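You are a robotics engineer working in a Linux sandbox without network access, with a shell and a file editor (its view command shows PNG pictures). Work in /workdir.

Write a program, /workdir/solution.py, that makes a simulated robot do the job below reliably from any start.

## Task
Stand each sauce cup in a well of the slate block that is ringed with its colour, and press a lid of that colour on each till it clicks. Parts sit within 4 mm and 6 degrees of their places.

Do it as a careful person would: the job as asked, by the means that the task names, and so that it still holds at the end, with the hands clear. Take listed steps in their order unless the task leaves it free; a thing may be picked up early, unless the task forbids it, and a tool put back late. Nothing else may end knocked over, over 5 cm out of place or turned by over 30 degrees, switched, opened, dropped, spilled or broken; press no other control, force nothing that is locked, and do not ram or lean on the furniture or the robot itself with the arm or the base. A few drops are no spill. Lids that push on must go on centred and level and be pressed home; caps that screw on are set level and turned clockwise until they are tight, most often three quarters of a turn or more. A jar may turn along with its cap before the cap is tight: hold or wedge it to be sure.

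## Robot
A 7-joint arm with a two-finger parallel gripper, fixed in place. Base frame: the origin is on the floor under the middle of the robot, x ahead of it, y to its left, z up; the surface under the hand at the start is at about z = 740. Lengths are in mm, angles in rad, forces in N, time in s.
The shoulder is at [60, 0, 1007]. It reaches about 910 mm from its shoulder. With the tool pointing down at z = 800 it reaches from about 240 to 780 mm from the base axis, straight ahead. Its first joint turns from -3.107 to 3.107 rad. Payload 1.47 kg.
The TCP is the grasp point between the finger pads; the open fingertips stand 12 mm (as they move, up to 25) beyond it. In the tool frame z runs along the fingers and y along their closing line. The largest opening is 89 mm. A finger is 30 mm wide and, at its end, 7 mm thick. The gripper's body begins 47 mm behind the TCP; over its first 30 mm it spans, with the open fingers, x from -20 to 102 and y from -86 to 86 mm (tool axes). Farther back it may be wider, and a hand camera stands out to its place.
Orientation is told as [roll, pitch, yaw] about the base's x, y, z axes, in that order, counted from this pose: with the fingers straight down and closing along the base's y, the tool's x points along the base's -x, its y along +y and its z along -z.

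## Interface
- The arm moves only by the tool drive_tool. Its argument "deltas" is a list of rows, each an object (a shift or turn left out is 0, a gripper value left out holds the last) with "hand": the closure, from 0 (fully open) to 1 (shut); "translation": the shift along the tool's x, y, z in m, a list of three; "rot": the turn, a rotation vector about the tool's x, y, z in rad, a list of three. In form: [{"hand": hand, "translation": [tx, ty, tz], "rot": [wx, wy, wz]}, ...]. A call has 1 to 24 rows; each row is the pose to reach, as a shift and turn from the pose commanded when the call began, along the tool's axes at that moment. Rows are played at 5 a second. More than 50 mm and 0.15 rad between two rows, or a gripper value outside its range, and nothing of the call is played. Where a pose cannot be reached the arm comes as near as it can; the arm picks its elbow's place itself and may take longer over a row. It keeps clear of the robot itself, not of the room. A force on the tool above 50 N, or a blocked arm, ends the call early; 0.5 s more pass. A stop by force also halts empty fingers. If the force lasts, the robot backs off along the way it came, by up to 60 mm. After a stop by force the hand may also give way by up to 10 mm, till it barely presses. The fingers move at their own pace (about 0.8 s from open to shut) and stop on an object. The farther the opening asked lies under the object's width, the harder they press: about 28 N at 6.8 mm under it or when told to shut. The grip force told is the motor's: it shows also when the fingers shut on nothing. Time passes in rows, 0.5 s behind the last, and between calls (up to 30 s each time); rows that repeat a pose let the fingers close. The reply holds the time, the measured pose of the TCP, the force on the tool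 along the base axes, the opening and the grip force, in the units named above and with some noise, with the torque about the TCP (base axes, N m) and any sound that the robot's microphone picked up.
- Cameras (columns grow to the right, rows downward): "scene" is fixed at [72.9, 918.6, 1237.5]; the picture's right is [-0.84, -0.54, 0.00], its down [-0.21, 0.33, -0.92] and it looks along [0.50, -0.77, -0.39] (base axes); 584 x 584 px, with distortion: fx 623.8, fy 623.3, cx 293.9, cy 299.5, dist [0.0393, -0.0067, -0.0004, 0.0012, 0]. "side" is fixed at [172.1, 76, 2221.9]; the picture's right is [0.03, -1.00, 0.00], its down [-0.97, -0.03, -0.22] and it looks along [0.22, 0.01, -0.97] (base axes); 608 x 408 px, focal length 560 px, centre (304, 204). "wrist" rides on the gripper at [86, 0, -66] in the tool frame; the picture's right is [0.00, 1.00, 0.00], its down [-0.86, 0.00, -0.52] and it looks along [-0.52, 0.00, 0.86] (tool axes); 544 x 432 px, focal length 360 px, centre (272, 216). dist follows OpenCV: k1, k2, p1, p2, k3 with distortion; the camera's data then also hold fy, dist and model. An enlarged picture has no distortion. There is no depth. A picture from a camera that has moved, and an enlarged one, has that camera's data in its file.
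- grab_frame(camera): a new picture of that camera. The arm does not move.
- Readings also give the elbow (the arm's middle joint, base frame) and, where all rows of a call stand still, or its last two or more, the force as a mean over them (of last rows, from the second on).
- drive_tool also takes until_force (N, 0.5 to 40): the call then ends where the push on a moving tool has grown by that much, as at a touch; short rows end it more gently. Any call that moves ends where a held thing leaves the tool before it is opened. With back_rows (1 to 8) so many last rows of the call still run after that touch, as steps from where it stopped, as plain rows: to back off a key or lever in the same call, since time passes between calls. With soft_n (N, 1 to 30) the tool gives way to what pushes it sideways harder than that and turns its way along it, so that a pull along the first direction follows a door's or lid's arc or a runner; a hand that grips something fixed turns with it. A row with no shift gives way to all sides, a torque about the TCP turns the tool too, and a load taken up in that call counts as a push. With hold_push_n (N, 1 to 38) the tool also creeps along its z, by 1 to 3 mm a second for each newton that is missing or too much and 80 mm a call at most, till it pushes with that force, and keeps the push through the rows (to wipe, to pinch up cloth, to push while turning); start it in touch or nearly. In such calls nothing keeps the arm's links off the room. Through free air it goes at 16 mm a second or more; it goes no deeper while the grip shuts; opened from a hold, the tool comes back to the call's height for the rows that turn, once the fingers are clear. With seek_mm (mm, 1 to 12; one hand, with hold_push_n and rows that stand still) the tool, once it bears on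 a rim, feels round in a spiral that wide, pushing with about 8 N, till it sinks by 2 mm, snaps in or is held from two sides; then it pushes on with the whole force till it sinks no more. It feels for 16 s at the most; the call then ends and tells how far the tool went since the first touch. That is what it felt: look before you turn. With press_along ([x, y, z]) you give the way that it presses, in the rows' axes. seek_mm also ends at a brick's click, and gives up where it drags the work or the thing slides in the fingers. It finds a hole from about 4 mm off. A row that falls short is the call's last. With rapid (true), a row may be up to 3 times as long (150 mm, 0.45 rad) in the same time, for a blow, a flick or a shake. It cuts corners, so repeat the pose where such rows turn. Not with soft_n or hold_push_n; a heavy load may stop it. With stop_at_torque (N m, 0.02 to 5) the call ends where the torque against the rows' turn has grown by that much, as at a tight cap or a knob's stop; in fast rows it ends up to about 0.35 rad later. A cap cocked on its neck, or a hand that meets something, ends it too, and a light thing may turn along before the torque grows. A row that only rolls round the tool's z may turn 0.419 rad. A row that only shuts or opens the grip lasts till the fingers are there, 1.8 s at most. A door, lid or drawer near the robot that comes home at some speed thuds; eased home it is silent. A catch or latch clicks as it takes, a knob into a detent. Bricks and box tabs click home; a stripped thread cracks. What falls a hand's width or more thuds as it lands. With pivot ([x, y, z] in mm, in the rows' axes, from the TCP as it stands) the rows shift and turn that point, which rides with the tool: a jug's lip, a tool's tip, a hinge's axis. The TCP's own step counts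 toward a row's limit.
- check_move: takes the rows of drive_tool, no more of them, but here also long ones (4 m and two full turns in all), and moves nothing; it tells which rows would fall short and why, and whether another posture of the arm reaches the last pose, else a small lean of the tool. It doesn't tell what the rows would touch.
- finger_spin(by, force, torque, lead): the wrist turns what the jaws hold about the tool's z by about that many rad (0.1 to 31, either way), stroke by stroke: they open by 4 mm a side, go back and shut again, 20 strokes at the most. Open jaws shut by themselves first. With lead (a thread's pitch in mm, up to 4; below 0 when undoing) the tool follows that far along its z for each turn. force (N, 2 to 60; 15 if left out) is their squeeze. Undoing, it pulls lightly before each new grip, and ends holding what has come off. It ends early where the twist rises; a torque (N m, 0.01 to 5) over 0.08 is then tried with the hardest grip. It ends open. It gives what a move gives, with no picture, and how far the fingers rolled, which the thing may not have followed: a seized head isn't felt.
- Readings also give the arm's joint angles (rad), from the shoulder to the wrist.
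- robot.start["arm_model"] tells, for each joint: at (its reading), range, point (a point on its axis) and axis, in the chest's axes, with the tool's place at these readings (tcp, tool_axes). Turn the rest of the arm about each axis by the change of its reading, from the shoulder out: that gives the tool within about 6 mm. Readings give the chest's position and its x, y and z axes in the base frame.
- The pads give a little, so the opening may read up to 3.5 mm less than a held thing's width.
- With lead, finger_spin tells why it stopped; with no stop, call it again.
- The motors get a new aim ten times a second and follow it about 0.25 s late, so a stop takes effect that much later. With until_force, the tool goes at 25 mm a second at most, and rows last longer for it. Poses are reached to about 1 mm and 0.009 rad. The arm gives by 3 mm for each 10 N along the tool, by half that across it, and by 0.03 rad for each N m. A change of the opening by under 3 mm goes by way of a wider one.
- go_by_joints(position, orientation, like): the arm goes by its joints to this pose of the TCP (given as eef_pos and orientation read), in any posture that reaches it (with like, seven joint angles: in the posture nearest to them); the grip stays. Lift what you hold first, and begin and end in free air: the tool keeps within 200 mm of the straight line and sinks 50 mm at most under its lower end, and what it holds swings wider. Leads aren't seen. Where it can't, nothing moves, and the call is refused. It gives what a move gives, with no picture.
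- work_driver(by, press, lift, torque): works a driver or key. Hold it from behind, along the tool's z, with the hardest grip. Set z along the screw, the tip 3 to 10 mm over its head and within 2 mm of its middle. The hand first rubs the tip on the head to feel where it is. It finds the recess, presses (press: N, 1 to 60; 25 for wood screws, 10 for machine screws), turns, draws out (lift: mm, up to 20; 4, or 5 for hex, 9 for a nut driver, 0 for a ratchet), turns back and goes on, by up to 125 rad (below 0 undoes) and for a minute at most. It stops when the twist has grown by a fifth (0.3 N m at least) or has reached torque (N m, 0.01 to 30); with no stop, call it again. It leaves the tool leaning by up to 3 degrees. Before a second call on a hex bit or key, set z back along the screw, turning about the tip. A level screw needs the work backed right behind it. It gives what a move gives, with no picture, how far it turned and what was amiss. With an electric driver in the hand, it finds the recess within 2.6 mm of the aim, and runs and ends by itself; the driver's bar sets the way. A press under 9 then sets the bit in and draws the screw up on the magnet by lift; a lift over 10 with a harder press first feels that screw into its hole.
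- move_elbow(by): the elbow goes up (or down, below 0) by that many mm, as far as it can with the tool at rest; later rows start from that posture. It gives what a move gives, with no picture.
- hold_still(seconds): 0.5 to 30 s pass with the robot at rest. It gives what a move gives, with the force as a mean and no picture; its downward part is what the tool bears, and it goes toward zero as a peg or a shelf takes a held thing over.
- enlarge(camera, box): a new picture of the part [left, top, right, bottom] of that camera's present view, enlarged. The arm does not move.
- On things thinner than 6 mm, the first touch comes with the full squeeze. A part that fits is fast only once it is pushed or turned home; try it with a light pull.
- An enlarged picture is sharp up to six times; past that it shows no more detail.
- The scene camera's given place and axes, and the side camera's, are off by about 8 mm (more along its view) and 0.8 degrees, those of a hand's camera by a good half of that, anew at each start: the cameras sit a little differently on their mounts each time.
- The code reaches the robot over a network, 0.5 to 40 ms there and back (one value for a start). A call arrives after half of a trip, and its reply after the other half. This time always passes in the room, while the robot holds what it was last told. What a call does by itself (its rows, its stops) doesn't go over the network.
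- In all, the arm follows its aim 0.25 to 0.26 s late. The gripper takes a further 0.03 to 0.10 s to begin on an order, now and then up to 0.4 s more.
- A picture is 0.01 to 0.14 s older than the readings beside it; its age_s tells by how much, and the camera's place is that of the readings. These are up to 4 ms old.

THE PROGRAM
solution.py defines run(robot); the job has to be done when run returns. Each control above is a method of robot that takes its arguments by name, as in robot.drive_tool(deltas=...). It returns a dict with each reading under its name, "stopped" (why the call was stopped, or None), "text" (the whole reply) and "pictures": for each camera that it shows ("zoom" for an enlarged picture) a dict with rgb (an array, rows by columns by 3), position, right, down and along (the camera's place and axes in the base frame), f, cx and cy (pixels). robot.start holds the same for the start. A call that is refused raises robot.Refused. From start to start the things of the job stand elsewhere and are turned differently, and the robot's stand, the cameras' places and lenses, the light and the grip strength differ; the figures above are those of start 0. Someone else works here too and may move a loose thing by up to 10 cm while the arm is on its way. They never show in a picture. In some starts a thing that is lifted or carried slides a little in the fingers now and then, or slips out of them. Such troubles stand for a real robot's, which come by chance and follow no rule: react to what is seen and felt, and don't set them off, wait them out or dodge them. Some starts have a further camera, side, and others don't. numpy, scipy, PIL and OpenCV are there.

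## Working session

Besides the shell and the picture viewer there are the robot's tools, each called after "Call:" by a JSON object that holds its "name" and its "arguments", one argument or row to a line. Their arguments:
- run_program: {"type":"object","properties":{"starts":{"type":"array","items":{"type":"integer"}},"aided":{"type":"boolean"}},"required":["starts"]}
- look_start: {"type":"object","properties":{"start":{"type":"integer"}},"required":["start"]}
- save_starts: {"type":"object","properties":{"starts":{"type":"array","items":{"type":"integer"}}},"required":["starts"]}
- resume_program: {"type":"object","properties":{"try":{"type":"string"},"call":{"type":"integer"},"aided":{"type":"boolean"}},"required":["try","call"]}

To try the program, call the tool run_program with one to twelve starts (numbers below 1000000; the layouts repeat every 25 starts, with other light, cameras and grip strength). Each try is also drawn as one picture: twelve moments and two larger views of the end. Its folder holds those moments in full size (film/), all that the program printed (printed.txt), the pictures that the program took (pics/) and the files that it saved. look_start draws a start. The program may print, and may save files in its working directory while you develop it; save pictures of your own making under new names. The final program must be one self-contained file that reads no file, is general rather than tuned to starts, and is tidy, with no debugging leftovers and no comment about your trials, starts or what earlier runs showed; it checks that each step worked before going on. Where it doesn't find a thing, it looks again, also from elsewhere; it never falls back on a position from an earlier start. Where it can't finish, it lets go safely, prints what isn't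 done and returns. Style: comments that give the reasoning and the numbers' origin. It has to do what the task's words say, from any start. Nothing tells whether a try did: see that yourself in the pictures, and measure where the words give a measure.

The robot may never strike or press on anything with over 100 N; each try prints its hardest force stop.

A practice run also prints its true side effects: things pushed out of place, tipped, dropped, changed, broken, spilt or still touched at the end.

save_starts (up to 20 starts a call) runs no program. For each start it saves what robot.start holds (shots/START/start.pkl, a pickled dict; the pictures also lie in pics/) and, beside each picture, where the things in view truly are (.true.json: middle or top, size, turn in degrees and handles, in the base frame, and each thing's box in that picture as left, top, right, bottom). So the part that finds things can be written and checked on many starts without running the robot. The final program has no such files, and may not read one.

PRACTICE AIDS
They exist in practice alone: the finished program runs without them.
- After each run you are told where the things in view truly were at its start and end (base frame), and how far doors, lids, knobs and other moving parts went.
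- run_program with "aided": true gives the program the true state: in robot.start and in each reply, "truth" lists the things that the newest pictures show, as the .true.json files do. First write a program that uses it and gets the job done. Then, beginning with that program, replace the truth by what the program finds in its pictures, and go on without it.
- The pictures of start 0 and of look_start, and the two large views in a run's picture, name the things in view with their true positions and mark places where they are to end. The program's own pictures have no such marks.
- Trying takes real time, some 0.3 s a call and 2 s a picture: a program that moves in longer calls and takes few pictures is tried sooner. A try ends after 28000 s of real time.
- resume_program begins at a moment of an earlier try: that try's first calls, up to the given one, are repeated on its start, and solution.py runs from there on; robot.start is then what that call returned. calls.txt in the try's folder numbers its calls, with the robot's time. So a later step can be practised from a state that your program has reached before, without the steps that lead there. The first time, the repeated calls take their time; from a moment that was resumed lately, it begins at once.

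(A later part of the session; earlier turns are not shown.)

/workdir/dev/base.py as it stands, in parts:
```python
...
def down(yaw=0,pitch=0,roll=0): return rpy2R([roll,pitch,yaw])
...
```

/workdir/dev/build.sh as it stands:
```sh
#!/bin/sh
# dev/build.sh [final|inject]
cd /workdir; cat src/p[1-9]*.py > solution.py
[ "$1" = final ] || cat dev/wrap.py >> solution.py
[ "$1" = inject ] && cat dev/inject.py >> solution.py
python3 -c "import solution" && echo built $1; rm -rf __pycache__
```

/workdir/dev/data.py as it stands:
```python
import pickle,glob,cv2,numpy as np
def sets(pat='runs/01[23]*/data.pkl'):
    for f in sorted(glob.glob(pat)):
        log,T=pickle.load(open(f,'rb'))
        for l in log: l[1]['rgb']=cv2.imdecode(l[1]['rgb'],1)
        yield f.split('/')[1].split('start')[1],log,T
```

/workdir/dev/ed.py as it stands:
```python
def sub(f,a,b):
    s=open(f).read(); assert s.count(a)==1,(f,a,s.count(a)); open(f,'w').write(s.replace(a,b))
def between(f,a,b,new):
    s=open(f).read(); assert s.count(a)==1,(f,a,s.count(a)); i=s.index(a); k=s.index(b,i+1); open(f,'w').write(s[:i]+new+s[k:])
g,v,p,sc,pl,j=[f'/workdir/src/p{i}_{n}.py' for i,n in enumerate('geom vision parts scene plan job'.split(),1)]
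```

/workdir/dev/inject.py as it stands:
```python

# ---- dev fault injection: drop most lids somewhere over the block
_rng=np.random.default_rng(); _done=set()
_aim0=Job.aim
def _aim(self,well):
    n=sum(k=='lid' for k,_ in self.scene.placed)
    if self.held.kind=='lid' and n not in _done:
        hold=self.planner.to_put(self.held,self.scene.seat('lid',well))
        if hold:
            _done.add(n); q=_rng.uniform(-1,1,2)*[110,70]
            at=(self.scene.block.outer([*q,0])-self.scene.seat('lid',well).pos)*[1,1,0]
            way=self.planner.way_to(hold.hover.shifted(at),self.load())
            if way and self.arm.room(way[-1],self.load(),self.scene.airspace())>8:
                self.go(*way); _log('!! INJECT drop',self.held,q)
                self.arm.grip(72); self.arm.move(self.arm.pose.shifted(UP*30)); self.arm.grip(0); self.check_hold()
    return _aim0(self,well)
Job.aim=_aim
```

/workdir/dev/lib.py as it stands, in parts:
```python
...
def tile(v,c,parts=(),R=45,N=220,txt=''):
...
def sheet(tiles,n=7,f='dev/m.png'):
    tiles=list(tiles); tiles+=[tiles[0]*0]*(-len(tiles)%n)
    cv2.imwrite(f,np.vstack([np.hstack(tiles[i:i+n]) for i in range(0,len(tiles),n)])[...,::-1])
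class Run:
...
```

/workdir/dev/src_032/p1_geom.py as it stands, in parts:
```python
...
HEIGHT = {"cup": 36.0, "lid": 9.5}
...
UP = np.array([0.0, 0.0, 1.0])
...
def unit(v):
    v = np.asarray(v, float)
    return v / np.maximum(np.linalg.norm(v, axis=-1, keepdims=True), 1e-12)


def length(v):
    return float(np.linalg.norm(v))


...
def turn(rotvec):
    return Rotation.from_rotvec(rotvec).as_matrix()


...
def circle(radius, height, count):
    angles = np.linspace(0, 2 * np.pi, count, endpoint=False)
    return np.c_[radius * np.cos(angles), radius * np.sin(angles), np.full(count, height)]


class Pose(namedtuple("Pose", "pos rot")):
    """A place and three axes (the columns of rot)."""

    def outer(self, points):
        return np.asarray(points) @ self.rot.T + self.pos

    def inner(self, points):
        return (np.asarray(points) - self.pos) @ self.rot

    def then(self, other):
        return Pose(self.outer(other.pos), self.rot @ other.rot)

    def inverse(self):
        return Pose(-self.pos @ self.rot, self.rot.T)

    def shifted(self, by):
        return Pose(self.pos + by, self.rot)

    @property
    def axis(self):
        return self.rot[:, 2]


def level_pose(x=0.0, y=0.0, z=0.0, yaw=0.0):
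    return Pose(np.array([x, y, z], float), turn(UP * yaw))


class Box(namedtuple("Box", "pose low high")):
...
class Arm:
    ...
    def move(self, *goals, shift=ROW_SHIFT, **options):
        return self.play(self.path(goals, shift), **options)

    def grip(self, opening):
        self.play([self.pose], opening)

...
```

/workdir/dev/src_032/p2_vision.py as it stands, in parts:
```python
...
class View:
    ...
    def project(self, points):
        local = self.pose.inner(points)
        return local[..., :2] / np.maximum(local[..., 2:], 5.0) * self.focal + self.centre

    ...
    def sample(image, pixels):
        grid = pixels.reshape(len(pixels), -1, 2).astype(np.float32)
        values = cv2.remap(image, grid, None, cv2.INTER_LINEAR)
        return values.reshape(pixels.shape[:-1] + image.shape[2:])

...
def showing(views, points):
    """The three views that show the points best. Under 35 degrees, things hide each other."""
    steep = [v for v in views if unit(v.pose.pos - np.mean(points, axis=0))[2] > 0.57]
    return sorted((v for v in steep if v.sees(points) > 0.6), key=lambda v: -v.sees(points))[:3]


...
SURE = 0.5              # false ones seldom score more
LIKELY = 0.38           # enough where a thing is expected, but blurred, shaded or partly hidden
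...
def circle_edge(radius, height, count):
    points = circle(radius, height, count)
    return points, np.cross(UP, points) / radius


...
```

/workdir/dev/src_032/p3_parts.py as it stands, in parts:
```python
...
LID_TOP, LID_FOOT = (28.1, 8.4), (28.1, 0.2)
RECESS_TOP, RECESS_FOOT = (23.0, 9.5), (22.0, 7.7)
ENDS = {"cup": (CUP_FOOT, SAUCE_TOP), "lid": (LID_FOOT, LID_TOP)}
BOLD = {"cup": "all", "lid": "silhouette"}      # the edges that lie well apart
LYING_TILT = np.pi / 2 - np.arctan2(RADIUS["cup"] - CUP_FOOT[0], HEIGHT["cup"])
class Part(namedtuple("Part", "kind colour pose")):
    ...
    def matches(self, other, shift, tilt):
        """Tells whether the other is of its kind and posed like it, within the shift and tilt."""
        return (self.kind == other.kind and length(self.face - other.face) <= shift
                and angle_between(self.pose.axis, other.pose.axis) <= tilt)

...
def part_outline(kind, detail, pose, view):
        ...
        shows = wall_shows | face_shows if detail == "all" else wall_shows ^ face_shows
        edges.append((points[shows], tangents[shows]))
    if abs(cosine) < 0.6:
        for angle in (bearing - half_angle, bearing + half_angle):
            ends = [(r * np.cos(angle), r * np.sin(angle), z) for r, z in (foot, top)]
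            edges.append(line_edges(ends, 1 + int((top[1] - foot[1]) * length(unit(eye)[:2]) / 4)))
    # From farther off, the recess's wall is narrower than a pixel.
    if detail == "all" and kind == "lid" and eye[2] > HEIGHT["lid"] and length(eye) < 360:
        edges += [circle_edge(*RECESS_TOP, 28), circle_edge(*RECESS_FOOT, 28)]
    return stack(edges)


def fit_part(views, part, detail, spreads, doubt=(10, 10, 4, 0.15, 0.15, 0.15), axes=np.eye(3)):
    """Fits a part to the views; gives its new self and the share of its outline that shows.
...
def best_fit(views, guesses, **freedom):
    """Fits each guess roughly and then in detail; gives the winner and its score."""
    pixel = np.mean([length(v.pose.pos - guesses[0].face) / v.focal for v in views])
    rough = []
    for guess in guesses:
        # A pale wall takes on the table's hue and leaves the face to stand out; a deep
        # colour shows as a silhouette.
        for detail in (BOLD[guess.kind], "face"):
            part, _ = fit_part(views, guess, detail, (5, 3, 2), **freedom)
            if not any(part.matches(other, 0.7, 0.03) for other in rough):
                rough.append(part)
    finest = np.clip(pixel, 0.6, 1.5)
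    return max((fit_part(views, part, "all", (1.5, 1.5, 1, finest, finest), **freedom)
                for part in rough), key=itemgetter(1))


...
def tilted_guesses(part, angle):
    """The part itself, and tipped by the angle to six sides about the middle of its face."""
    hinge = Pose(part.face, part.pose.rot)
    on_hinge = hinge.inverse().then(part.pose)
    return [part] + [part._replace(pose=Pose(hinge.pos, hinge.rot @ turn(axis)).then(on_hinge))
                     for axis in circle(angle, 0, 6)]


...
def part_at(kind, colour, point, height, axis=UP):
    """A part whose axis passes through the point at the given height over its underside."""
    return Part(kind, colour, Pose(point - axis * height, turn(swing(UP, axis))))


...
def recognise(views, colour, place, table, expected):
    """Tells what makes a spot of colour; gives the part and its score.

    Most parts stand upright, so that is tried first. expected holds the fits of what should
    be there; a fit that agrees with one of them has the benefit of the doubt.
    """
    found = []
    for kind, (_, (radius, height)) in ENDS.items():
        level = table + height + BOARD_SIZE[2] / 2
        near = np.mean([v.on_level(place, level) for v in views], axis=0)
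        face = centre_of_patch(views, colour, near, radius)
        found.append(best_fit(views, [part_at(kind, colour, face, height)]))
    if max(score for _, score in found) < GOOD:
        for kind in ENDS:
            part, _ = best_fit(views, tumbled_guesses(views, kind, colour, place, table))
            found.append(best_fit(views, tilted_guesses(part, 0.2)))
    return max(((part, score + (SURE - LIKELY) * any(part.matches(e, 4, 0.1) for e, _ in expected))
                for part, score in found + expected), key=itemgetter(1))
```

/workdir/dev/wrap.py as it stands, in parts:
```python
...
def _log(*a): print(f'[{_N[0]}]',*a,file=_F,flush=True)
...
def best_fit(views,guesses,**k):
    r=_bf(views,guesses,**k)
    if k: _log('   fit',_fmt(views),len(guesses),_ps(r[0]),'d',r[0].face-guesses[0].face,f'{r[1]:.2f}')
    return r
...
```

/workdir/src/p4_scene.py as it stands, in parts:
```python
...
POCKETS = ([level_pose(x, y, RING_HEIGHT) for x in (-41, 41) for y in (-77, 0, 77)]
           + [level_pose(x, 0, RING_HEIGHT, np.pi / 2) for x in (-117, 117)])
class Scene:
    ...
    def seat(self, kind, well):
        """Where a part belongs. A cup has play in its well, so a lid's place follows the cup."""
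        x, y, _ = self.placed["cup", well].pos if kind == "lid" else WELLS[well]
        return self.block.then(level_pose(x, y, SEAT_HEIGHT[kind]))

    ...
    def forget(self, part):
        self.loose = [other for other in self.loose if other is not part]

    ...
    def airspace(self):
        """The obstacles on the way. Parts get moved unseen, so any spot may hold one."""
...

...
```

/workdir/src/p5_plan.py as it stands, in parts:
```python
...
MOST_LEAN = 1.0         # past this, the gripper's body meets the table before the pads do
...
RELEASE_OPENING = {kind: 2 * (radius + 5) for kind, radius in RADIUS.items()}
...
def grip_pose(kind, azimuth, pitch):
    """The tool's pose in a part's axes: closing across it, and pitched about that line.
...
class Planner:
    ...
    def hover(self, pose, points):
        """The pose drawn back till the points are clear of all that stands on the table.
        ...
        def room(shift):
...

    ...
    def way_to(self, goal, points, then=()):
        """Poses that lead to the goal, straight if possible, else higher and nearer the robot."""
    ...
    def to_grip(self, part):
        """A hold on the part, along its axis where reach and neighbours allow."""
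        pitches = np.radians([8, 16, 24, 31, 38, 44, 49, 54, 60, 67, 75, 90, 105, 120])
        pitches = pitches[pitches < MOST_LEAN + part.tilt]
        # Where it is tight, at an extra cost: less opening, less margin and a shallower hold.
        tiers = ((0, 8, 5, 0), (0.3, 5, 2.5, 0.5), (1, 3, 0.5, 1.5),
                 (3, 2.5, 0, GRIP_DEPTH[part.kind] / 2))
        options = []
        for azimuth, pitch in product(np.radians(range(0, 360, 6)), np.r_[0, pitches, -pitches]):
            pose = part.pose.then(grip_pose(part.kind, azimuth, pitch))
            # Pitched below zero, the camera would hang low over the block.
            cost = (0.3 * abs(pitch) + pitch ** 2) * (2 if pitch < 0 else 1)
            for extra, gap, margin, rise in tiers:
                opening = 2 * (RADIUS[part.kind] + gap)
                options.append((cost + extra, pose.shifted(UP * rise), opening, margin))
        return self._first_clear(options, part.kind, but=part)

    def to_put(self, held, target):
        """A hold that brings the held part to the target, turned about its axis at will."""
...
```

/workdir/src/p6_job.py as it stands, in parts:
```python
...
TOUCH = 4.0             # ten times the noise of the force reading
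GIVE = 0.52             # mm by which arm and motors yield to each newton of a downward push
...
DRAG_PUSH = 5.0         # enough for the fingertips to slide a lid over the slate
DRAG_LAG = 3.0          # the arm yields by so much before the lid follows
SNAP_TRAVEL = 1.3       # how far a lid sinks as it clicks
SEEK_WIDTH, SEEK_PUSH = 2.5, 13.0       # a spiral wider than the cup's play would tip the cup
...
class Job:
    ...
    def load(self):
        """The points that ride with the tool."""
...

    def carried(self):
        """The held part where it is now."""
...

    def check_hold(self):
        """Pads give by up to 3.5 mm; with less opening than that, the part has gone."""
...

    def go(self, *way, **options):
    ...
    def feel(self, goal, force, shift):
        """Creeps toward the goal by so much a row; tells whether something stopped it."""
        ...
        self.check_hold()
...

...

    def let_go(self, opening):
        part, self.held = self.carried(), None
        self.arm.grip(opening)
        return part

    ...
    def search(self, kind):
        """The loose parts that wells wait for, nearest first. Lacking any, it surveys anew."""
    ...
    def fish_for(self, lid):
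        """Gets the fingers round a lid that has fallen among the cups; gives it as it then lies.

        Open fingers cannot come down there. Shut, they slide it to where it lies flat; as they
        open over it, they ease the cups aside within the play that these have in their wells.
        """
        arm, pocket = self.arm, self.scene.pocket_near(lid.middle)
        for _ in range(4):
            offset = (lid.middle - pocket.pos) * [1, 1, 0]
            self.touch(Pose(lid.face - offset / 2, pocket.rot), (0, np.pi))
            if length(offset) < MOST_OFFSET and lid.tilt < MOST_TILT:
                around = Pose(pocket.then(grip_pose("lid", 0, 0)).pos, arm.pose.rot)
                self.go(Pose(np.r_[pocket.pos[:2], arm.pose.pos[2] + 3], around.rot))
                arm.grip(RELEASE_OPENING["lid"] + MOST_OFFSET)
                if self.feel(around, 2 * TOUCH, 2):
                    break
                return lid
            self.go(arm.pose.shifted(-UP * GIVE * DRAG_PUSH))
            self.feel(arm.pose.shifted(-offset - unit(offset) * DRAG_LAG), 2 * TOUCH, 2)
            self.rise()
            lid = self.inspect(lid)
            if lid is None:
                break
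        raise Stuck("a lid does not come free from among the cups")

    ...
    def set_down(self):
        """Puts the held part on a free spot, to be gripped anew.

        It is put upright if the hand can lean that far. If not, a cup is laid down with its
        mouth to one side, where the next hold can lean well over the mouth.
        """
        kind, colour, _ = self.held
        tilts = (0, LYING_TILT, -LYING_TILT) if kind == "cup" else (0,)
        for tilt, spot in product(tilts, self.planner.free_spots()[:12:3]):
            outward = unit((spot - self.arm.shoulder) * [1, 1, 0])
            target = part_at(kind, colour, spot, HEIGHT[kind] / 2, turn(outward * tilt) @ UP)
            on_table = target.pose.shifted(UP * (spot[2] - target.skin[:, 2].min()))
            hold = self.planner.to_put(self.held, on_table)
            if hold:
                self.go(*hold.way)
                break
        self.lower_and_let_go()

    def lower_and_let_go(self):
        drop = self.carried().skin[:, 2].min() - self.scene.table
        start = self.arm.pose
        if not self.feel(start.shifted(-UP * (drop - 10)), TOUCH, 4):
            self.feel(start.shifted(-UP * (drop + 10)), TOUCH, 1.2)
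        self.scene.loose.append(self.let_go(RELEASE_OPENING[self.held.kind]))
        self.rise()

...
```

Call:
{"name": "run_program", "arguments": {
  "starts": [250,255,262,274],
  "aided": true
}}

```text
start 250: the program ran to its end; ended at 1450 s after 1097 calls; force stops 0; side effects: none; picture: runs/035_start250/film.png
truly, at the start (base frame, mm): slate sauce block middle [523.0, 78.0, 754.0], turned 172.0 degrees; tartar sauce cup middle [715.0, 344.0, 766.0], turned -42.0 degrees; hot sauce cup middle [534.0, 480.0, 763.0], turned 153.0 degrees; tartar sauce cup middle [419.0, 376.0, 758.0], turned -35.0 degrees; mustard sauce cup middle [620.0, 485.0, 762.0], turned 96.0 degrees; tartar sauce cup middle [706.0, 483.0, 763.0], turned 56.0 degrees; hot sauce cup middle [494.0, 246.0, 758.0], turned -118.0 degrees; cream cup lid middle [577.0, -261.0, 753.0], turned -77.0 degrees; red cup lid middle [384.0, -158.0, 745.0], turned 58.0 degrees; cream cup lid middle [709.0, -15.0, 745.0], turned 176.0 degrees; yellow cup lid middle [500.0, -69.0, 751.0], turned 4.0 degrees; cream cup lid middle [627.0, -124.0, 753.0], turned 149.0 degrees; red cup lid middle [692.0, -334.0, 745.0], turned 7.0 degrees; brown cup board middle [616.0, 370.0, 744.0], turned -89.0 degrees
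truly, at the end (base frame, mm): slate sauce block middle [523.0, 78.0, 754.0], turned 172.0 degrees; tartar sauce cup middle [436.0, 48.0, 770.0], turned -41.0 degrees; hot sauce cup middle [446.0, 131.0, 770.0], turned 146.0 degrees; tartar sauce cup middle [599.0, 27.0, 770.0], turned -35.0 degrees; mustard sauce cup middle [611.0, 107.0, 770.0], turned 96.0 degrees; tartar sauce cup middle [528.0, 119.0, 770.0], turned 57.0 degrees; hot sauce cup middle [519.0, 38.0, 770.0], turned -118.0 degrees; cream cup lid middle [599.0, 27.0, 787.0], turned -77.0 degrees; red cup lid middle [335.0, 246.0, 745.0], turned 57.0 degrees; cream cup lid middle [436.0, 48.0, 787.0], turned -176.0 degrees; yellow cup lid middle [611.0, 107.0, 787.0], turned -6.0 degrees; cream cup lid middle [528.0, 119.0, 787.0], turned 149.0 degrees; red cup lid middle [519.0, 38.0, 787.0], turned 0.0 degrees; sauce cup leaflet middle [865.0, 105.0, 873.0], turned -91.0 degrees; brown cup board middle [616.0, 370.0, 744.0], turned -89.0 degrees; blue lid board middle [610.0, -160.0, 744.0], turned -90.0 degrees
Setback: the red cup is not in the fingers.
Setback: the yellow lid is not in the fingers.
Setback: the cream lid is not in the fingers.
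Setback: the fingers met something on the way to the cream lid.
Setback: the red lid is not in the fingers.
Setback: the red lid does not go into its place.
Setback: the red lid is not in the fingers.
Setback: the red lid does not go into its place.
Setback: the red lid does not go into its place.
Setback: the red lid does not go into its place.
Setback: the red lid is not in the fingers.
Setback: the red lid is not in the fingers.
Setback: the red lid does not go into its place.
Setback: the red lid does not go into its place.
Setback: the red lid does not go into its place.
Setback: the red lid does not go into its place.
Not in place: a red lid.
calls 1097 pics 186 t 1450.4 cpu 155 elbow 1071.0

start 255: the program ran to its end; ended at 1522 s after 1132 calls; force stops 0; side effects: none; picture: runs/035_start255/film.png
truly, at the start (base frame, mm): slate sauce block middle [605.0, 5.0, 754.0], turned -90.0 degrees; tartar sauce cup middle [693.0, 206.0, 766.0], turned -105.0 degrees; hot sauce cup middle [625.0, 394.0, 758.0], turned 67.0 degrees; tartar sauce cup middle [505.0, 175.0, 766.0], turned 156.0 degrees; mustard sauce cup middle [705.0, 443.0, 758.0], turned 169.0 degrees; tartar sauce cup middle [545.0, 442.0, 758.0], turned 14.0 degrees; hot sauce cup middle [369.0, 243.0, 758.0], turned 149.0 degrees; cream cup lid middle [478.0, -294.0, 751.0], turned 101.0 degrees; red cup lid middle [490.0, -381.0, 749.0], turned -121.0 degrees; cream cup lid middle [608.0, -376.0, 750.0], turned 28.0 degrees; yellow cup lid middle [495.0, -177.0, 752.0], turned -100.0 degrees; cream cup lid middle [419.0, 37.0, 745.0], turned 139.0 degrees; red cup lid middle [711.0, -227.0, 753.0], turned -120.0 degrees; blue lid board middle [610.0, -260.0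, 744.0], turned -90.0 degrees
truly, at the end (base frame, mm): slate sauce block middle [605.0, 5.0, 754.0], turned -90.0 degrees; tartar sauce cup middle [566.0, 6.0, 770.0], turned -105.0 degrees; hot sauce cup middle [646.0, 6.0, 770.0], turned 67.0 degrees; tartar sauce cup middle [648.0, -76.0, 770.0], turned 157.0 degrees; mustard sauce cup middle [564.0, 89.0, 770.0], turned 162.0 degrees; tartar sauce cup middle [646.0, 88.0, 770.0], turned 14.0 degrees; hot sauce cup middle [566.0, -77.0, 770.0], turned 150.0 degrees; cream cup lid middle [646.0, 88.0, 787.0], turned 101.0 degrees; red cup lid middle [566.0, -77.0, 787.0], turned -120.0 degrees; cream cup lid middle [569.0, 5.0, 793.0], turned 120.0 degrees; yellow cup lid middle [561.0, 89.0, 793.0], turned 77.0 degrees; cream cup lid middle [648.0, -76.0, 787.0], turned 168.0 degrees; red cup lid middle [646.0, 6.0, 787.0], turned -118.0 degrees; sauce cup leaflet middle [865.0, 5.0, 873.0], turned -90.0 degrees; brown cup board middle [610.0, 270.0, 744.0], turned -90.0 degrees; blue lid board middle [610.0, -260.0, 744.0], turned -90.0 degrees
Setback: the red lid is not in the fingers.
Setback: the cream lid is not in the fingers.
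Setback: the yellow lid is not in the fingers.
Setback: the cream lid is not in the fingers.
Setback: the yellow lid is not in the fingers.
Setback: the yellow lid does not go into its place.
Setback: the cream lid does not go into its place.
Setback: the yellow lid does not go into its place.
Setback: the cream cup is no longer where it was.
Setback: the yellow cup is no longer where it was.
Setback: the yellow cup is no longer where it was.
Setback: the yellow cup is no longer where it was.
Setback: the yellow cup is not in the fingers.
Setback: the cream lid does not click.
Setback: the yellow lid does not go into its place.
Setback: the yellow lid does not go into its place.
Not in place: a cream cup, a yellow cup, a cream lid, a yellow lid.
calls 1132 pics 205 t 1522.1 cpu 260 elbow 1082.8

start 262: the program ran to its end; ended at 840 s after 781 calls; force stops 0; side effects: none; picture: runs/035_start262/film.png
truly, at the start (base frame, mm): slate sauce block middle [657.0, 163.0, 754.0], turned 92.0 degrees; tartar sauce cup middle [665.0, 534.0, 763.0], turned -43.0 degrees; hot sauce cup middle [421.0, 374.0, 758.0], turned 139.0 degrees; tartar sauce cup middle [544.0, 441.0, 766.0], turned -99.0 degrees; mustard sauce cup middle [405.0, 472.0, 758.0], turned -62.0 degrees; tartar sauce cup middle [553.0, 519.0, 766.0], turned 142.0 degrees; hot sauce cup middle [417.0, 148.0, 758.0], turned -40.0 degrees; cream cup lid middle [463.0, -17.0, 749.0], turned -94.0 degrees; red cup lid middle [556.0, -98.0, 753.0], turned -87.0 degrees; cream cup lid middle [491.0, -186.0, 753.0], turned -52.0 degrees; yellow cup lid middle [648.0, -261.0, 745.0], turned -36.0 degrees; cream cup lid middle [703.0, -26.0, 753.0], turned 9.0 degrees; red cup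 lid middle [890.0, -106.0, 745.0], turned -177.0 degrees; blue lid board middle [607.0, -118.0, 744.0], turned -91.0 degrees
truly, at the end (base frame, mm): slate sauce block middle [657.0, 163.0, 754.0], turned 92.0 degrees; tartar sauce cup middle [614.0, 243.0, 770.0], turned -47.0 degrees; hot sauce cup middle [617.0, 161.0, 770.0], turned 138.0 degrees; tartar sauce cup middle [621.0, 80.0, 770.0], turned -98.0 degrees; mustard sauce cup middle [702.0, 83.0, 770.0], turned -63.0 degrees; tartar sauce cup middle [699.0, 164.0, 770.0], turned 140.0 degrees; hot sauce cup middle [696.0, 247.0, 770.0], turned -37.0 degrees; cream cup lid middle [699.0, 164.0, 787.0], turned -95.0 degrees; red cup lid middle [617.0, 161.0, 787.0], turned -93.0 degrees; cream cup lid middle [614.0, 243.0, 787.0], turned -52.0 degrees; yellow cup lid middle [702.0, 83.0, 787.0], turned -67.0 degrees; cream cup lid middle [621.0, 80.0, 787.0], turned 8.0 degrees; red cup lid middle [696.0, 247.0, 787.0], turned 177.0 degrees; sauce cup leaflet middle [865.0, 155.0, 873.0], turned -90.0 degrees; blue lid board middle [607.0, -118.0, 744.0], turned -91.0 degrees; brown cup board middle [610.0, 420.0, 744.0], turned -90.0 degrees
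Setback: the cream lid is not in the fingers.
Setback: the red lid is not in the fingers.
Setback: the cream lid is not in the fingers.
Setback: the cream lid is not in the fingers.
Setback: the yellow lid is not in the fingers.
Setback: the red lid is not in the fingers.
All cups stand in their wells, and all lids have clicked on.
calls 781 pics 150 t 840.0 cpu 77 elbow 991.1

start 274: the program ran to its end; ended at 1298 s after 1043 calls; force stops 0; side effects: none; picture: runs/035_start274/film.png
truly, at the start (base frame, mm): slate sauce block middle [608.0, -43.0, 754.0], turned -88.0 degrees; tartar sauce cup middle [751.0, 294.0, 762.0], turned 126.0 degrees; hot sauce cup middle [517.0, 309.0, 766.0], turned 70.0 degrees; tartar sauce cup middle [680.0, 172.0, 766.0], turned -174.0 degrees; mustard sauce cup middle [424.0, 102.0, 758.0], turned -113.0 degrees; tartar sauce cup middle [709.0, 409.0, 758.0], turned -41.0 degrees; hot sauce cup middle [596.0, 126.0, 766.0], turned -94.0 degrees; cream cup lid middle [427.0, -309.0, 745.0], turned 135.0 degrees; red cup lid middle [485.0, -422.0, 749.0], turned -111.0 degrees; cream cup lid middle [567.0, -431.0, 749.0], turned -100.0 degrees; yellow cup lid middle [426.0, -130.0, 745.0], turned -87.0 degrees; cream cup lid middle [740.0, -415.0, 749.0], turned -151.0 degrees; red cup lid middle [610.0, -356.0, 753.0], turned -90.0 degrees; blue lid board middle [610.0, -310.0, 744.0], turned -90.0 degrees
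truly, at the end (base frame, mm): slate sauce block middle [609.0, -43.0, 754.0], turned -88.0 degrees; tartar sauce cup middle [568.0, -44.0, 770.0], turned 125.0 degrees; hot sauce cup middle [651.0, -42.0, 770.0], turned 68.0 degrees; tartar sauce cup middle [653.0, -125.0, 770.0], turned -170.0 degrees; mustard sauce cup middle [563.0, 36.0, 770.0], turned -108.0 degrees; tartar sauce cup middle [648.0, 42.0, 770.0], turned -36.0 degrees; hot sauce cup middle [572.0, -127.0, 770.0], turned -91.0 degrees; cream cup lid middle [653.0, -125.0, 787.0], turned 138.0 degrees; red cup lid middle [572.0, -127.0, 787.0], turned -94.0 degrees; cream cup lid middle [568.0, -44.0, 787.0], turned -100.0 degrees; yellow cup lid middle [563.0, 36.0, 787.0], turned -85.0 degrees; cream cup lid middle [647.0, 42.0, 793.0], turned 126.0 degrees; red cup lid middle [651.0, -42.0, 787.0], turned -92.0 degrees; sauce cup leaflet middle [854.0, 10.0, 873.0], turned -88.0 degrees; brown cup board middle [610.0, 220.0, 744.0], turned -90.0 degrees; blue lid board middle [610.0, -310.0, 744.0], turned -90.0 degrees
Setback: the cream cup is no longer where it was.
Setback: the yellow lid is not in the fingers.
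Setback: the cream lid is not in the fingers.
Setback: the red lid is not in the fingers.
Setback: the cream lid is not in the fingers.
Setback: the cream lid does not go into its place.
Setback: the red lid is not in the fingers.
Setback: the cream lid is not in the fingers.
Setback: the cream lid is not in the fingers.
Setback: the cream lid does not go into its place.
Setback: the cream lid is not in the fingers.
Setback: the cream lid does not go into its place.
Not in place: a cream cup, a cream lid.
calls 1043 pics 194 t 1298.5 cpu 188 elbow 1054.1
```

```bash
cd /workdir
cat > dev/drops.py <<'E'
import re,glob,sys
for f in sorted(glob.glob(f'/workdir/runs/{sys.argv[1]}/log.txt')):
    L=open(f).read().split('\n'); print(f[14:26])
    for i,l in enumerate(L):
        if 'lid is not in the fingers' in l:
            inj=any('INJECT' in x for x in L[i-6:i])
            k=next((k for k in range(i,len(L)) if ' inspect ' in L[k]),i)
            tr=[x.split('truth')[1] for x in L[i-5:k] if 'truth' in x and 'lid (' in x][-1:]
            ev=[]
            for x in L[k+1:]:
                if 'fish_for' in x: ev.append('fish')
                if ' touch ' in x: ev.append('t')
                if 'set_down' in x: ev.append('down')
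                if '!!' in x: ev.append(x.split('!!')[1][-32:]); break
                if ' press_lid ' in x: ev.append('OK'); break
            print('  ',l.split()[0],'inj' if inj else 'real',*tr,'| seen',L[k].split('->')[1].split('  ')[-2][-6:],*ev)
E
python3 dev/drops.py '035*'
```

```text
035_start250
   [285] inj  yellow cup lid (467.0, 59.0, 785.0) 26 | seen  T24.7 OK
   [343] inj  cream cup lid (577.0, 88.0, 787.0) 31 | seen  None hing on the way to the cream lid
   [429] inj  red cup lid (336.0, 60.0, 745.0) 180 | seen  None down d lid does not go into its place
   [550] inj  red cup lid (468.0, 82.0, 786.0) 150 | seen  None down d lid does not go into its place
   [779] inj  red cup lid (570.0, 97.0, 796.0) 0 | seen  None OK
   [846] inj  red cup lid (623.0, 56.0, 796.0) 180 | seen  None down d lid does not go into its place
035_start255
   [262] inj  red cup lid (573.0, -21.0, 785.0) 29 | seen  T28.2 OK
   [318] inj  cream cup lid (698.0, 84.0, 765.0) 56 | seen  T55.9 down OK
   [403] inj  yellow cup lid (651.0, -167.0, 753.0) 180 | seen  None OK
   [470] inj  cream cup lid (592.0, 94.0, 796.0) 103 | seen  None OK
   [580] inj  yellow cup lid (628.0, 78.0, 796.0) 180 | seen  None down w lid does not go into its place
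035_start262
   [279] inj  cream cup lid (668.0, 225.0, 784.0) 25 | seen  T24.8 OK
   [352] inj  red cup lid (607.0, 294.0, 765.0) 52 | seen  None OK
   [444] inj  cream cup lid (649.0, 183.0, 787.0) 31 | seen  T32.1 OK
   [551] real  cream cup lid (515.0, -118.0, 753.0) 0 | seen  None OK
   [642] inj  yellow cup lid (687.0, 193.0, 788.0) 34 | seen  None OK
   [734] inj  red cup lid (731.0, 64.0, 787.0) 34 | seen  T33.5 OK
035_start274
   [292] inj  yellow cup lid (601.0, -91.0, 783.0) 23 | seen  T22.7 OK
   [351] inj  cream cup lid (580.0, -20.0, 785.0) 28 | seen  T27.8 OK
   [407] inj  red cup lid (617.0, -155.0, 785.0) 29 | seen  T28.9 OK
   [464] inj  cream cup lid (563.0, 132.0, 753.0) 180 | seen  None down m lid does not go into its place
   [585] inj  red cup lid (513.0, -129.0, 762.0) 42 | seen  T40.7 OK
   [680] real  cream cup lid (426.0, -66.0, 745.0) 180 | seen ] T0.3 ECT drop cream lid [  7.9 -68.7]
   [708] inj  cream cup lid (676.0, -33.0, 796.0) 180 | seen  None down m lid does not go into its place
   [816] real  cream cup lid (444.0, -54.0, 745.0) 180 | seen ] T0.0 down m lid does not go into its place
```

```bash
cd /workdir/dev && cat > lidset.py <<'E'
# collects (run, views, truth) for lids in close inspections
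from lib import *
import re
def cases(pattern):
    for f in sorted(glob.glob(f'/workdir/runs/{pattern}/log.txt')):
        L=open(f).read().split('\n'); T=[]; name=f.split('/')[-2]
        for i,l in enumerate(L):
            m=re.search(r'truth (\w+) cup lid \((.*?)\) (\d+)',l)
            if m: T.append((m[1],np.array(m[2].split(','),float),int(m[3])))
            m=re.search(r'take_stock \[\[V(\d+)(?:, V(\d+))?\]\] -> None (.*)',l)
            if m:
                vs=[int(x) for x in m.groups()[:2] if x]
                tg=re.search(r'inspect .* -> (\w+) lid \[(.*?)\]',L[i+1])
                for q in re.finditer(r'(\w+) lid \[(.*?)\] T([\d.]+)',m[3]):
                    p=np.array(q[2].split(),float)
                    t=[x for x in T if x[0]==q[1] and length(x[1]-p)<8]
                    yield name,vs,q[1],p,float(q[3]),(t[-1][2] if t else None),bool(tg and tg[2]==q[2])
if __name__=='__main__':
    C=[c for c in cases('035*') if c[5] and c[5]>90 and c[6]]
    print(len(C)); R={}; tiles=[]
    for name,vs,col,p,t,tt,_ in C[::2][:12]:
        r=R.setdefault(name,None) or Run(name); R={name:r}
        tiles+=[tile(r[v],p,R=38,N=170,txt=f'{tt} {t:.0f}') for v in vs]
    sheet(tiles,8,'/workdir/dev/m.png')
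E
python3 lidset.py
```

```text
24
```

View /workdir/dev/m.png

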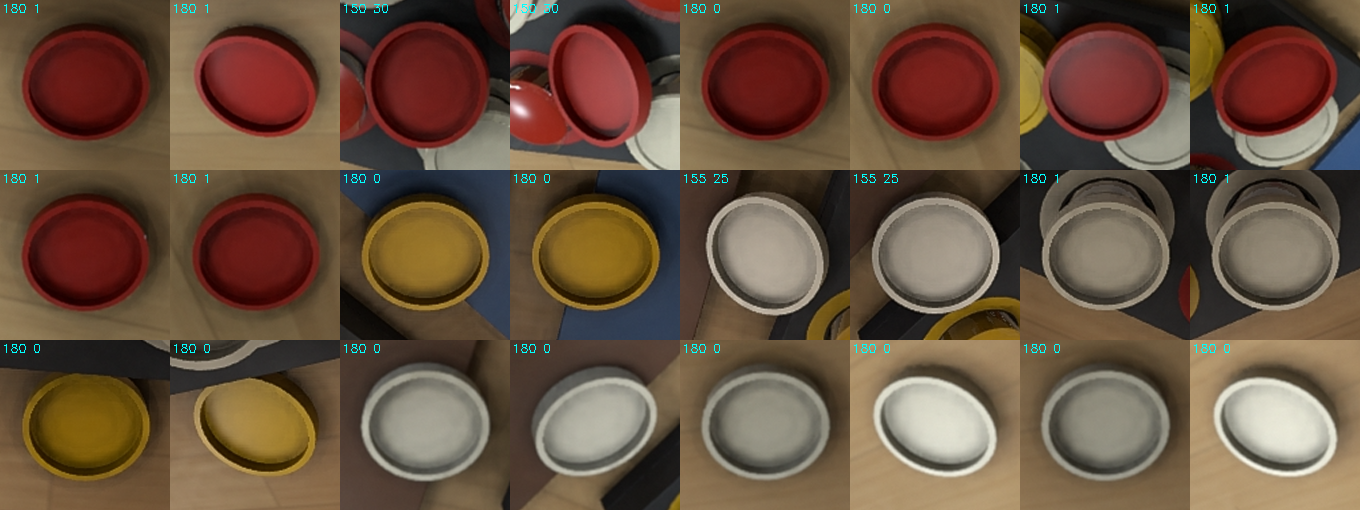

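```bash
cd /workdir/dev && python3 - <<'E'
from ed import *
sub(p,'''RECESS_TOP, RECESS_FOOT = (23.0, 9.5), (22.0, 7.7)
''','''RECESS_TOP, RECESS_FOOT, LID_MOUTH = (23.0, 9.5), (22.0, 7.7), (25.2, 0.0)
''')
sub(p,'''    @property
    def solid(self):''','''    @property
    def is_upturned(self):
        return self.pose.axis[2] < 0

    def turned_over(self):
        return self._replace(pose=self.pose.then(Pose(UP * HEIGHT[self.kind], turn([np.pi, 0, 0]))))

    @property
    def solid(self):''')
sub(p,'''        edges += [circle_edge(*RECESS_TOP, 28), circle_edge(*RECESS_FOOT, 28)]
''','''        edges += [circle_edge(*RECESS_TOP, 28), circle_edge(*RECESS_FOOT, 28)]
    if detail == "all" and kind == "lid" and eye[2] < 0:
        edges.append(circle_edge(*LID_MOUTH, 56))
''')
E
cat > t_flip.py <<'E'
from lidset import *
out=[]; R={}
for name,vs,col,p,t,tt,tg in [c for pat in sys.argv[2:] for c in cases(pat)]:
    if tt is None and name[:3] in ('028','032'): tt=0
    if tt is None or not(tg or tt>90): continue
    r=R.get(name) or Run(name); R={name:r}
    V=[r[v] for v in vs]
    g=part_at('lid',col,p,4.75); V=showing(V,g.skin)
    if not V: continue
    a,sa=best_fit(V,[g] if t<6 else [part_at('lid',col,p,4.75,x) for x in circle(np.sin(np.radians(t)),np.cos(np.radians(t)),12)])
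    b,sb=best_fit(V,[a.turned_over()])
    def br(r):
        o=[]
        for v in V:
            px=v.project(a.pose.outer(circle(r,9.5,36))); o.append(np.where(v.sample(v.open,px)>.9,np.log(v.sample(v.rgb,px).sum(axis=1)+1),np.nan))
        return np.concatenate(o)
    prof=[np.nanmedian(br(r)-br(26.5)) for r in (20,21,22,23,24,25)]
    out.append((name,vs,col,tt,tg,len(V),sa,sb,prof))
pickle.dump(out,open(sys.argv[1],'wb'))
E
(python3 t_flip.py /tmp/f1.pkl '035*' '027*' & python3 t_flip.py /tmp/f2.pkl '028*' '032*' '026*'; wait); python3 - <<'E'
import pickle,numpy as np
np.set_printoptions(precision=2,suppress=True,linewidth=200)
O=pickle.load(open('/tmp/f1.pkl','rb'))+pickle.load(open('/tmp/f2.pkl','rb'))
for nm,S in (('up',[o for o in O if o[3]<90]),('inv',[o for o in O if o[3]>90 and o[4]]),('inv-side',[o for o in O if o[3]>90 and not o[4]])):
    d=np.array([o[7]-o[6] for o in S]); P=np.array([o[8] for o in S])
    print(nm,len(S),'diff',np.percentile(d,[0,2,10,50,90,98,100]),'sb',np.percentile([o[7] for o in S],[0,50,100]))
    for q in (0,2,50,98,100): print('   ',q,np.nanpercentile(P,q,axis=0))
E
```

```text
up 288 diff [-0.5  -0.48 -0.43 -0.26 -0.18 -0.11  0.01] sb [0.26 0.47 0.66]
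    0 [-0.17 -0.17 -0.61 -0.27 -0.06 -0.06]
    2 [-0.1  -0.12 -0.54 -0.23 -0.02 -0.04]
    50 [-0.04 -0.07 -0.25 -0.12  0.01 -0.  ]
    98 [ 0.01 -0.01 -0.07 -0.    0.04  0.04]
    100 [0.05 0.05 0.06 0.08 0.1  0.1 ]
inv 26 diff [-0.21 -0.21 -0.18  0.22  0.25  0.27  0.28] sb [0.34 0.79 0.86]
    0 [-0.44 -0.6  -0.71 -0.74 -0.73 -0.25]
    2 [-0.44 -0.59 -0.71 -0.74 -0.72 -0.24]
    50 [-0.34 -0.44 -0.51 -0.54 -0.57 -0.14]
    98 [-0.19 -0.26 -0.32 -0.31 -0.14 -0.03]
    100 [-0.18 -0.21 -0.28 -0.3  -0.06  0.01]
inv-side 32 diff [-0.24 -0.17 -0.06  0.2   0.27  0.29  0.3 ] sb [0.36 0.83 0.91]
    0 [-0.53 -0.6  -0.81 -0.85 -0.71 -0.29]
    2 [-0.5  -0.6  -0.77 -0.81 -0.6  -0.24]
    50 [-0.33 -0.43 -0.48 -0.41 -0.25 -0.12]
    98 [-0.11 -0.12 -0.11 -0.1  -0.09  0.  ]
    100 [-0.1  -0.11 -0.08 -0.02 -0.01  0.01]
```

```bash
cd /workdir/dev && cat > t_flip2.py <<'E'
from lidset import *
O=pickle.load(open('/tmp/f1.pkl','rb'))+pickle.load(open('/tmp/f2.pkl','rb'))
bad={(o[0],tuple(o[1]),o[2]) for o in O if (o[3]>90 and o[7]-o[6]<.1) or (o[3]<90 and o[7]-o[6]>-.08)}
tiles=[]
for name,vs,col,p,t,tt,tg in [c for n in sorted({b[0] for b in bad}) for c in cases(n)]:
    if (name,tuple(vs),col) not in bad or not (tg or (tt or 0)>90): continue
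    r=Run(name); g=part_at('lid',col,p,4.75); V=showing([r[v] for v in vs],g.skin)
    a,sa=best_fit(V,[g] if t<6 else [part_at('lid',col,p,4.75,x) for x in circle(np.sin(np.radians(t)),np.cos(np.radians(t)),12)])
    b,sb=best_fit(V,[a.turned_over()])
    c,sc=fit_part(V,a.turned_over(),'all',(2,1.5,1,.7,.7))
    d,sd=best_fit(V,tilted_guesses(a.turned_over(),.2))
    print(name,vs,col,tt,tg,len(V),f'{sa:.2f} T{np.degrees(a.tilt):.0f} | {sb:.2f} T{np.degrees(b.tilt):.0f} | {sc:.2f} | {sd:.2f}')
    tiles.append(tile(V[0],p,R=38,N=130,txt=str(tt)))
sheet(tiles,8,'/workdir/dev/m.png')
E
python3 t_flip2.py
```

```text
027_start231 [103, 104] cream 57 True 2 0.47 T55 | 0.48 T125 | 0.47 | 0.48
027_start237 [87, 88] cream 169 False 2 0.53 T12 | 0.41 T172 | 0.77 | 0.75
027_start237 [89, 90] cream 169 True 2 0.61 T11 | 0.41 T168 | 0.90 | 0.88
028_start300 [50, 51] yellow None True 2 0.60 T13 | 0.55 T166 | 0.57 | 0.55
035_start255 [120, 121] cream 155 True 2 0.60 T25 | 0.44 T157 | 0.90 | 0.89
035_start255 [120, 121] yellow 180 False 1 0.92 T1 | 0.91 T179 | 0.85 | 0.91
035_start255 [128, 129] yellow 180 True 2 0.61 T1 | 0.58 T174 | 0.86 | 0.84
035_start255 [145, 146] cream 180 False 2 0.58 T0 | 0.46 T175 | 0.86 | 0.85
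035_start255 [149, 150] cream 180 True 2 0.58 T1 | 0.46 T173 | 0.85 | 0.83
035_start255 [153, 154] cream 180 False 1 0.93 T0 | 0.87 T180 | 0.83 | 0.87
035_start255 [157, 158] cream 180 False 1 0.94 T0 | 0.89 T180 | 0.85 | 0.89
035_start255 [160, 161] cream 180 False 1 0.92 T0 | 0.90 T180 | 0.86 | 0.90
035_start255 [164, 165] cream 180 False 1 0.93 T0 | 0.89 T180 | 0.85 | 0.89
035_start255 [174, 175] cream 180 True 2 0.60 T0 | 0.48 T174 | 0.90 | 0.48
035_start255 [185, 186] yellow 180 True 2 0.44 T3 | 0.49 T178 | 0.69 | 0.66
035_start262 [60, 61] cream 25 True 2 0.58 T25 | 0.53 T155 | 0.55 | 0.53
035_start274 [86, 87] cream 180 False 2 0.59 T1 | 0.36 T169 | 0.78 | 0.76
035_start274 [105, 106] red 42 True 2 0.57 T41 | 0.54 T138 | 0.58 | 0.54
035_start274 [120, 121] cream 180 True 2 0.54 T0 | 0.41 T173 | 0.80 | 0.42
035_start274 [124, 125] cream 180 True 2 0.55 T0 | 0.34 T169 | 0.78 | 0.75
035_start274 [138, 139] cream 180 True 2 0.54 T0 | 0.34 T170 | 0.76 | 0.74
035_start274 [144, 145] cream 180 True 2 0.56 T0 | 0.41 T174 | 0.83 | 0.81
```

```bash
cd /workdir/dev && python3 - <<'E'
from ed import *
sub(p,"        return self.pose.axis[2] < 0\n",'''        return self.kind == "lid" and self.pose.axis[2] < 0\n''')
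sub(p,'''    rough = []
''','''    rough = [guess for guess in guesses if guess.is_upturned]   # its thin rim misleads a rough fit
''')
between(p,'    return max(((part, score + (SURE - LIKELY)','itemgetter(1))','''    best, score = max(((p, s + (SURE - LIKELY) * any(p.matches(e, 4, 0.1) for e, _ in expected))
                       for p, s in found + expected), key=''')
s=open(p).read().rstrip('\n')+'''
    # A lid has the same silhouette either way up, but the right way scores 0.2 more.
    if best.kind == "lid":
        other, other_score = best_fit(views, [best.turned_over()])
        if other_score > score + 0.1:
            return other, other_score
    return best, score
'''
open(p,'w').write(s)
between(pl,'        """A hold on the part, along its axis','        # Where it is tight','''        """A hold on the part, along its axis where reach and neighbours allow.

        An upturned lid is best held well aslant, since the hand has to turn it over.
        """
        upright = part.turned_over() if part.is_upturned else part
        pitches = np.radians([8, 16, 24, 31, 38, 44, 49, 54, 60, 67, 75, 90, 105, 120])
        pitches = pitches[pitches < MOST_LEAN + upright.tilt]
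''')
sub(pl,"pose = part.pose.then(grip_pose(","pose = upright.pose.then(grip_pose(")
sub(pl,'''(2 if pitch < 0 else 1)
''','''(2 if pitch < 0 else 1)
            if part.is_upturned:
                cost = 3 * abs(MOST_LEAN - pitch)
''')
sub(j,'''mouth to one side, where the next hold can lean well over the mouth.
''','''mouth to one side, where the next hold can lean well over the mouth; a lid is stood on
        its edge, to be tipped over, or else left upside down.
''')
sub(j,'''        tilts = (0, LYING_TILT, -LYING_TILT) if kind == "cup" else (0,)
''','''        tilts = (0, LYING_TILT, -LYING_TILT) if kind == "cup" else np.radians([0, 90, -90, 180])
''')
sub(j,'''        self.scene.loose.append(self.let_go(RELEASE_OPENING[self.held.kind]))
''','''        if self.held.kind == "lid" and abs(self.carried().pose.axis[2]) < 0.3:
            self.drag(-TIP_OVER[0] * self.carried().pose.axis - TIP_OVER[1] * UP)
        self.scene.loose.append(self.let_go(RELEASE_OPENING[self.held.kind]))
''')
sub(j,'''    def let_go(self, opening):''','''    def drag(self, shift):
        """Bears down lightly from a touch, and moves on by the shift."""
        self.go(self.arm.pose.shifted(-UP * GIVE * DRAG_PUSH))
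        self.feel(self.arm.pose.shifted(shift + unit(shift) * DRAG_LAG), 2 * TOUCH, 2)

    def let_go(self, opening):''')
sub(j,'''            self.go(arm.pose.shifted(-UP * GIVE * DRAG_PUSH))
            self.feel(arm.pose.shifted(-offset - unit(offset) * DRAG_LAG), 2 * TOUCH, 2)
''','''            self.drag(-offset)
''')
sub(j,'''SNAP_TRAVEL = 1.3 ''','''TIP_OVER = (19.0, 3.5)  # aside and down: a lid on its edge swings 40 degrees between the pads
SNAP_TRAVEL = 1.3 ''')
open('/workdir/dev/inject_drop.py','w').write(open('/workdir/dev/inject.py').read())
open('/workdir/dev/inject.py','w').write('''
# ---- dev fault injection: have lids turned over, or leave them in a pocket
_rng=np.random.default_rng(); _done=set()
_pick0=Job.pick; _aim0=Job.aim
def _nl(j): return sum(k=='lid' for k,_ in j.scene.placed)
def _pick(self,part):
    n=_nl(self)
    if part.kind=='lid' and n in (0,1,3) and n not in _done:
        _done.add(n); _log('!! INJECT upturn',part)
        self.scene.forget(part); fake=part.turned_over(); self.scene.loose.append(fake)
        self.confirm=lambda p:p
        try: return _pick0(self,fake)
        finally: del self.confirm
    return _pick0(self,part)
def _aim(self,well):
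    n=_nl(self)
    if self.held.kind=='lid' and n not in _done:
        hold=self.planner.to_put(self.held,self.scene.seat('lid',well))
        if hold:
            _done.add(n); q=POCKETS[_rng.choice([1,4,1,4,1,4,0,2,3,5,6,7])].pos[:2]+_rng.uniform(-7,7,2)
            at=(self.scene.block.outer([*q,0])-self.scene.seat('lid',well).pos)*[1,1,0]
            way=self.planner.way_to(hold.hover.shifted(at),self.load())
            if way and self.arm.room(way[-1],self.load(),self.scene.airspace())>8:
                self.go(*way); _log('!! INJECT drop',self.held,q)
                self.arm.grip(72); self.arm.move(self.arm.pose.shifted(UP*30)); self.arm.grip(0); self.check_hold()
    return _aim0(self,well)
Job.aim=_aim; Job.pick=_pick
''')
E
cd ..; awk 'length>100{print FILENAME": "FNR}' src/*.py; tail -14 src/p3_parts.py; dev/build.sh inject
```

```text
        face = centre_of_patch(views, colour, near, radius)
        found.append(best_fit(views, [part_at(kind, colour, face, height)]))
    if max(score for _, score in found) < GOOD:
        for kind in ENDS:
            part, _ = best_fit(views, tumbled_guesses(views, kind, colour, place, table))
            found.append(best_fit(views, tilted_guesses(part, 0.2)))
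    best, score = max(((p, s + (SURE - LIKELY) * any(p.matches(e, 4, 0.1) for e, _ in expected))
                       for p, s in found + expected), key=itemgetter(1))
    # A lid has the same silhouette either way up, but the right way scores 0.2 more.
    if best.kind == "lid":
        other, other_score = best_fit(views, [best.turned_over()])
        if other_score > score + 0.1:
            return other, other_score
    return best, score
built inject
```

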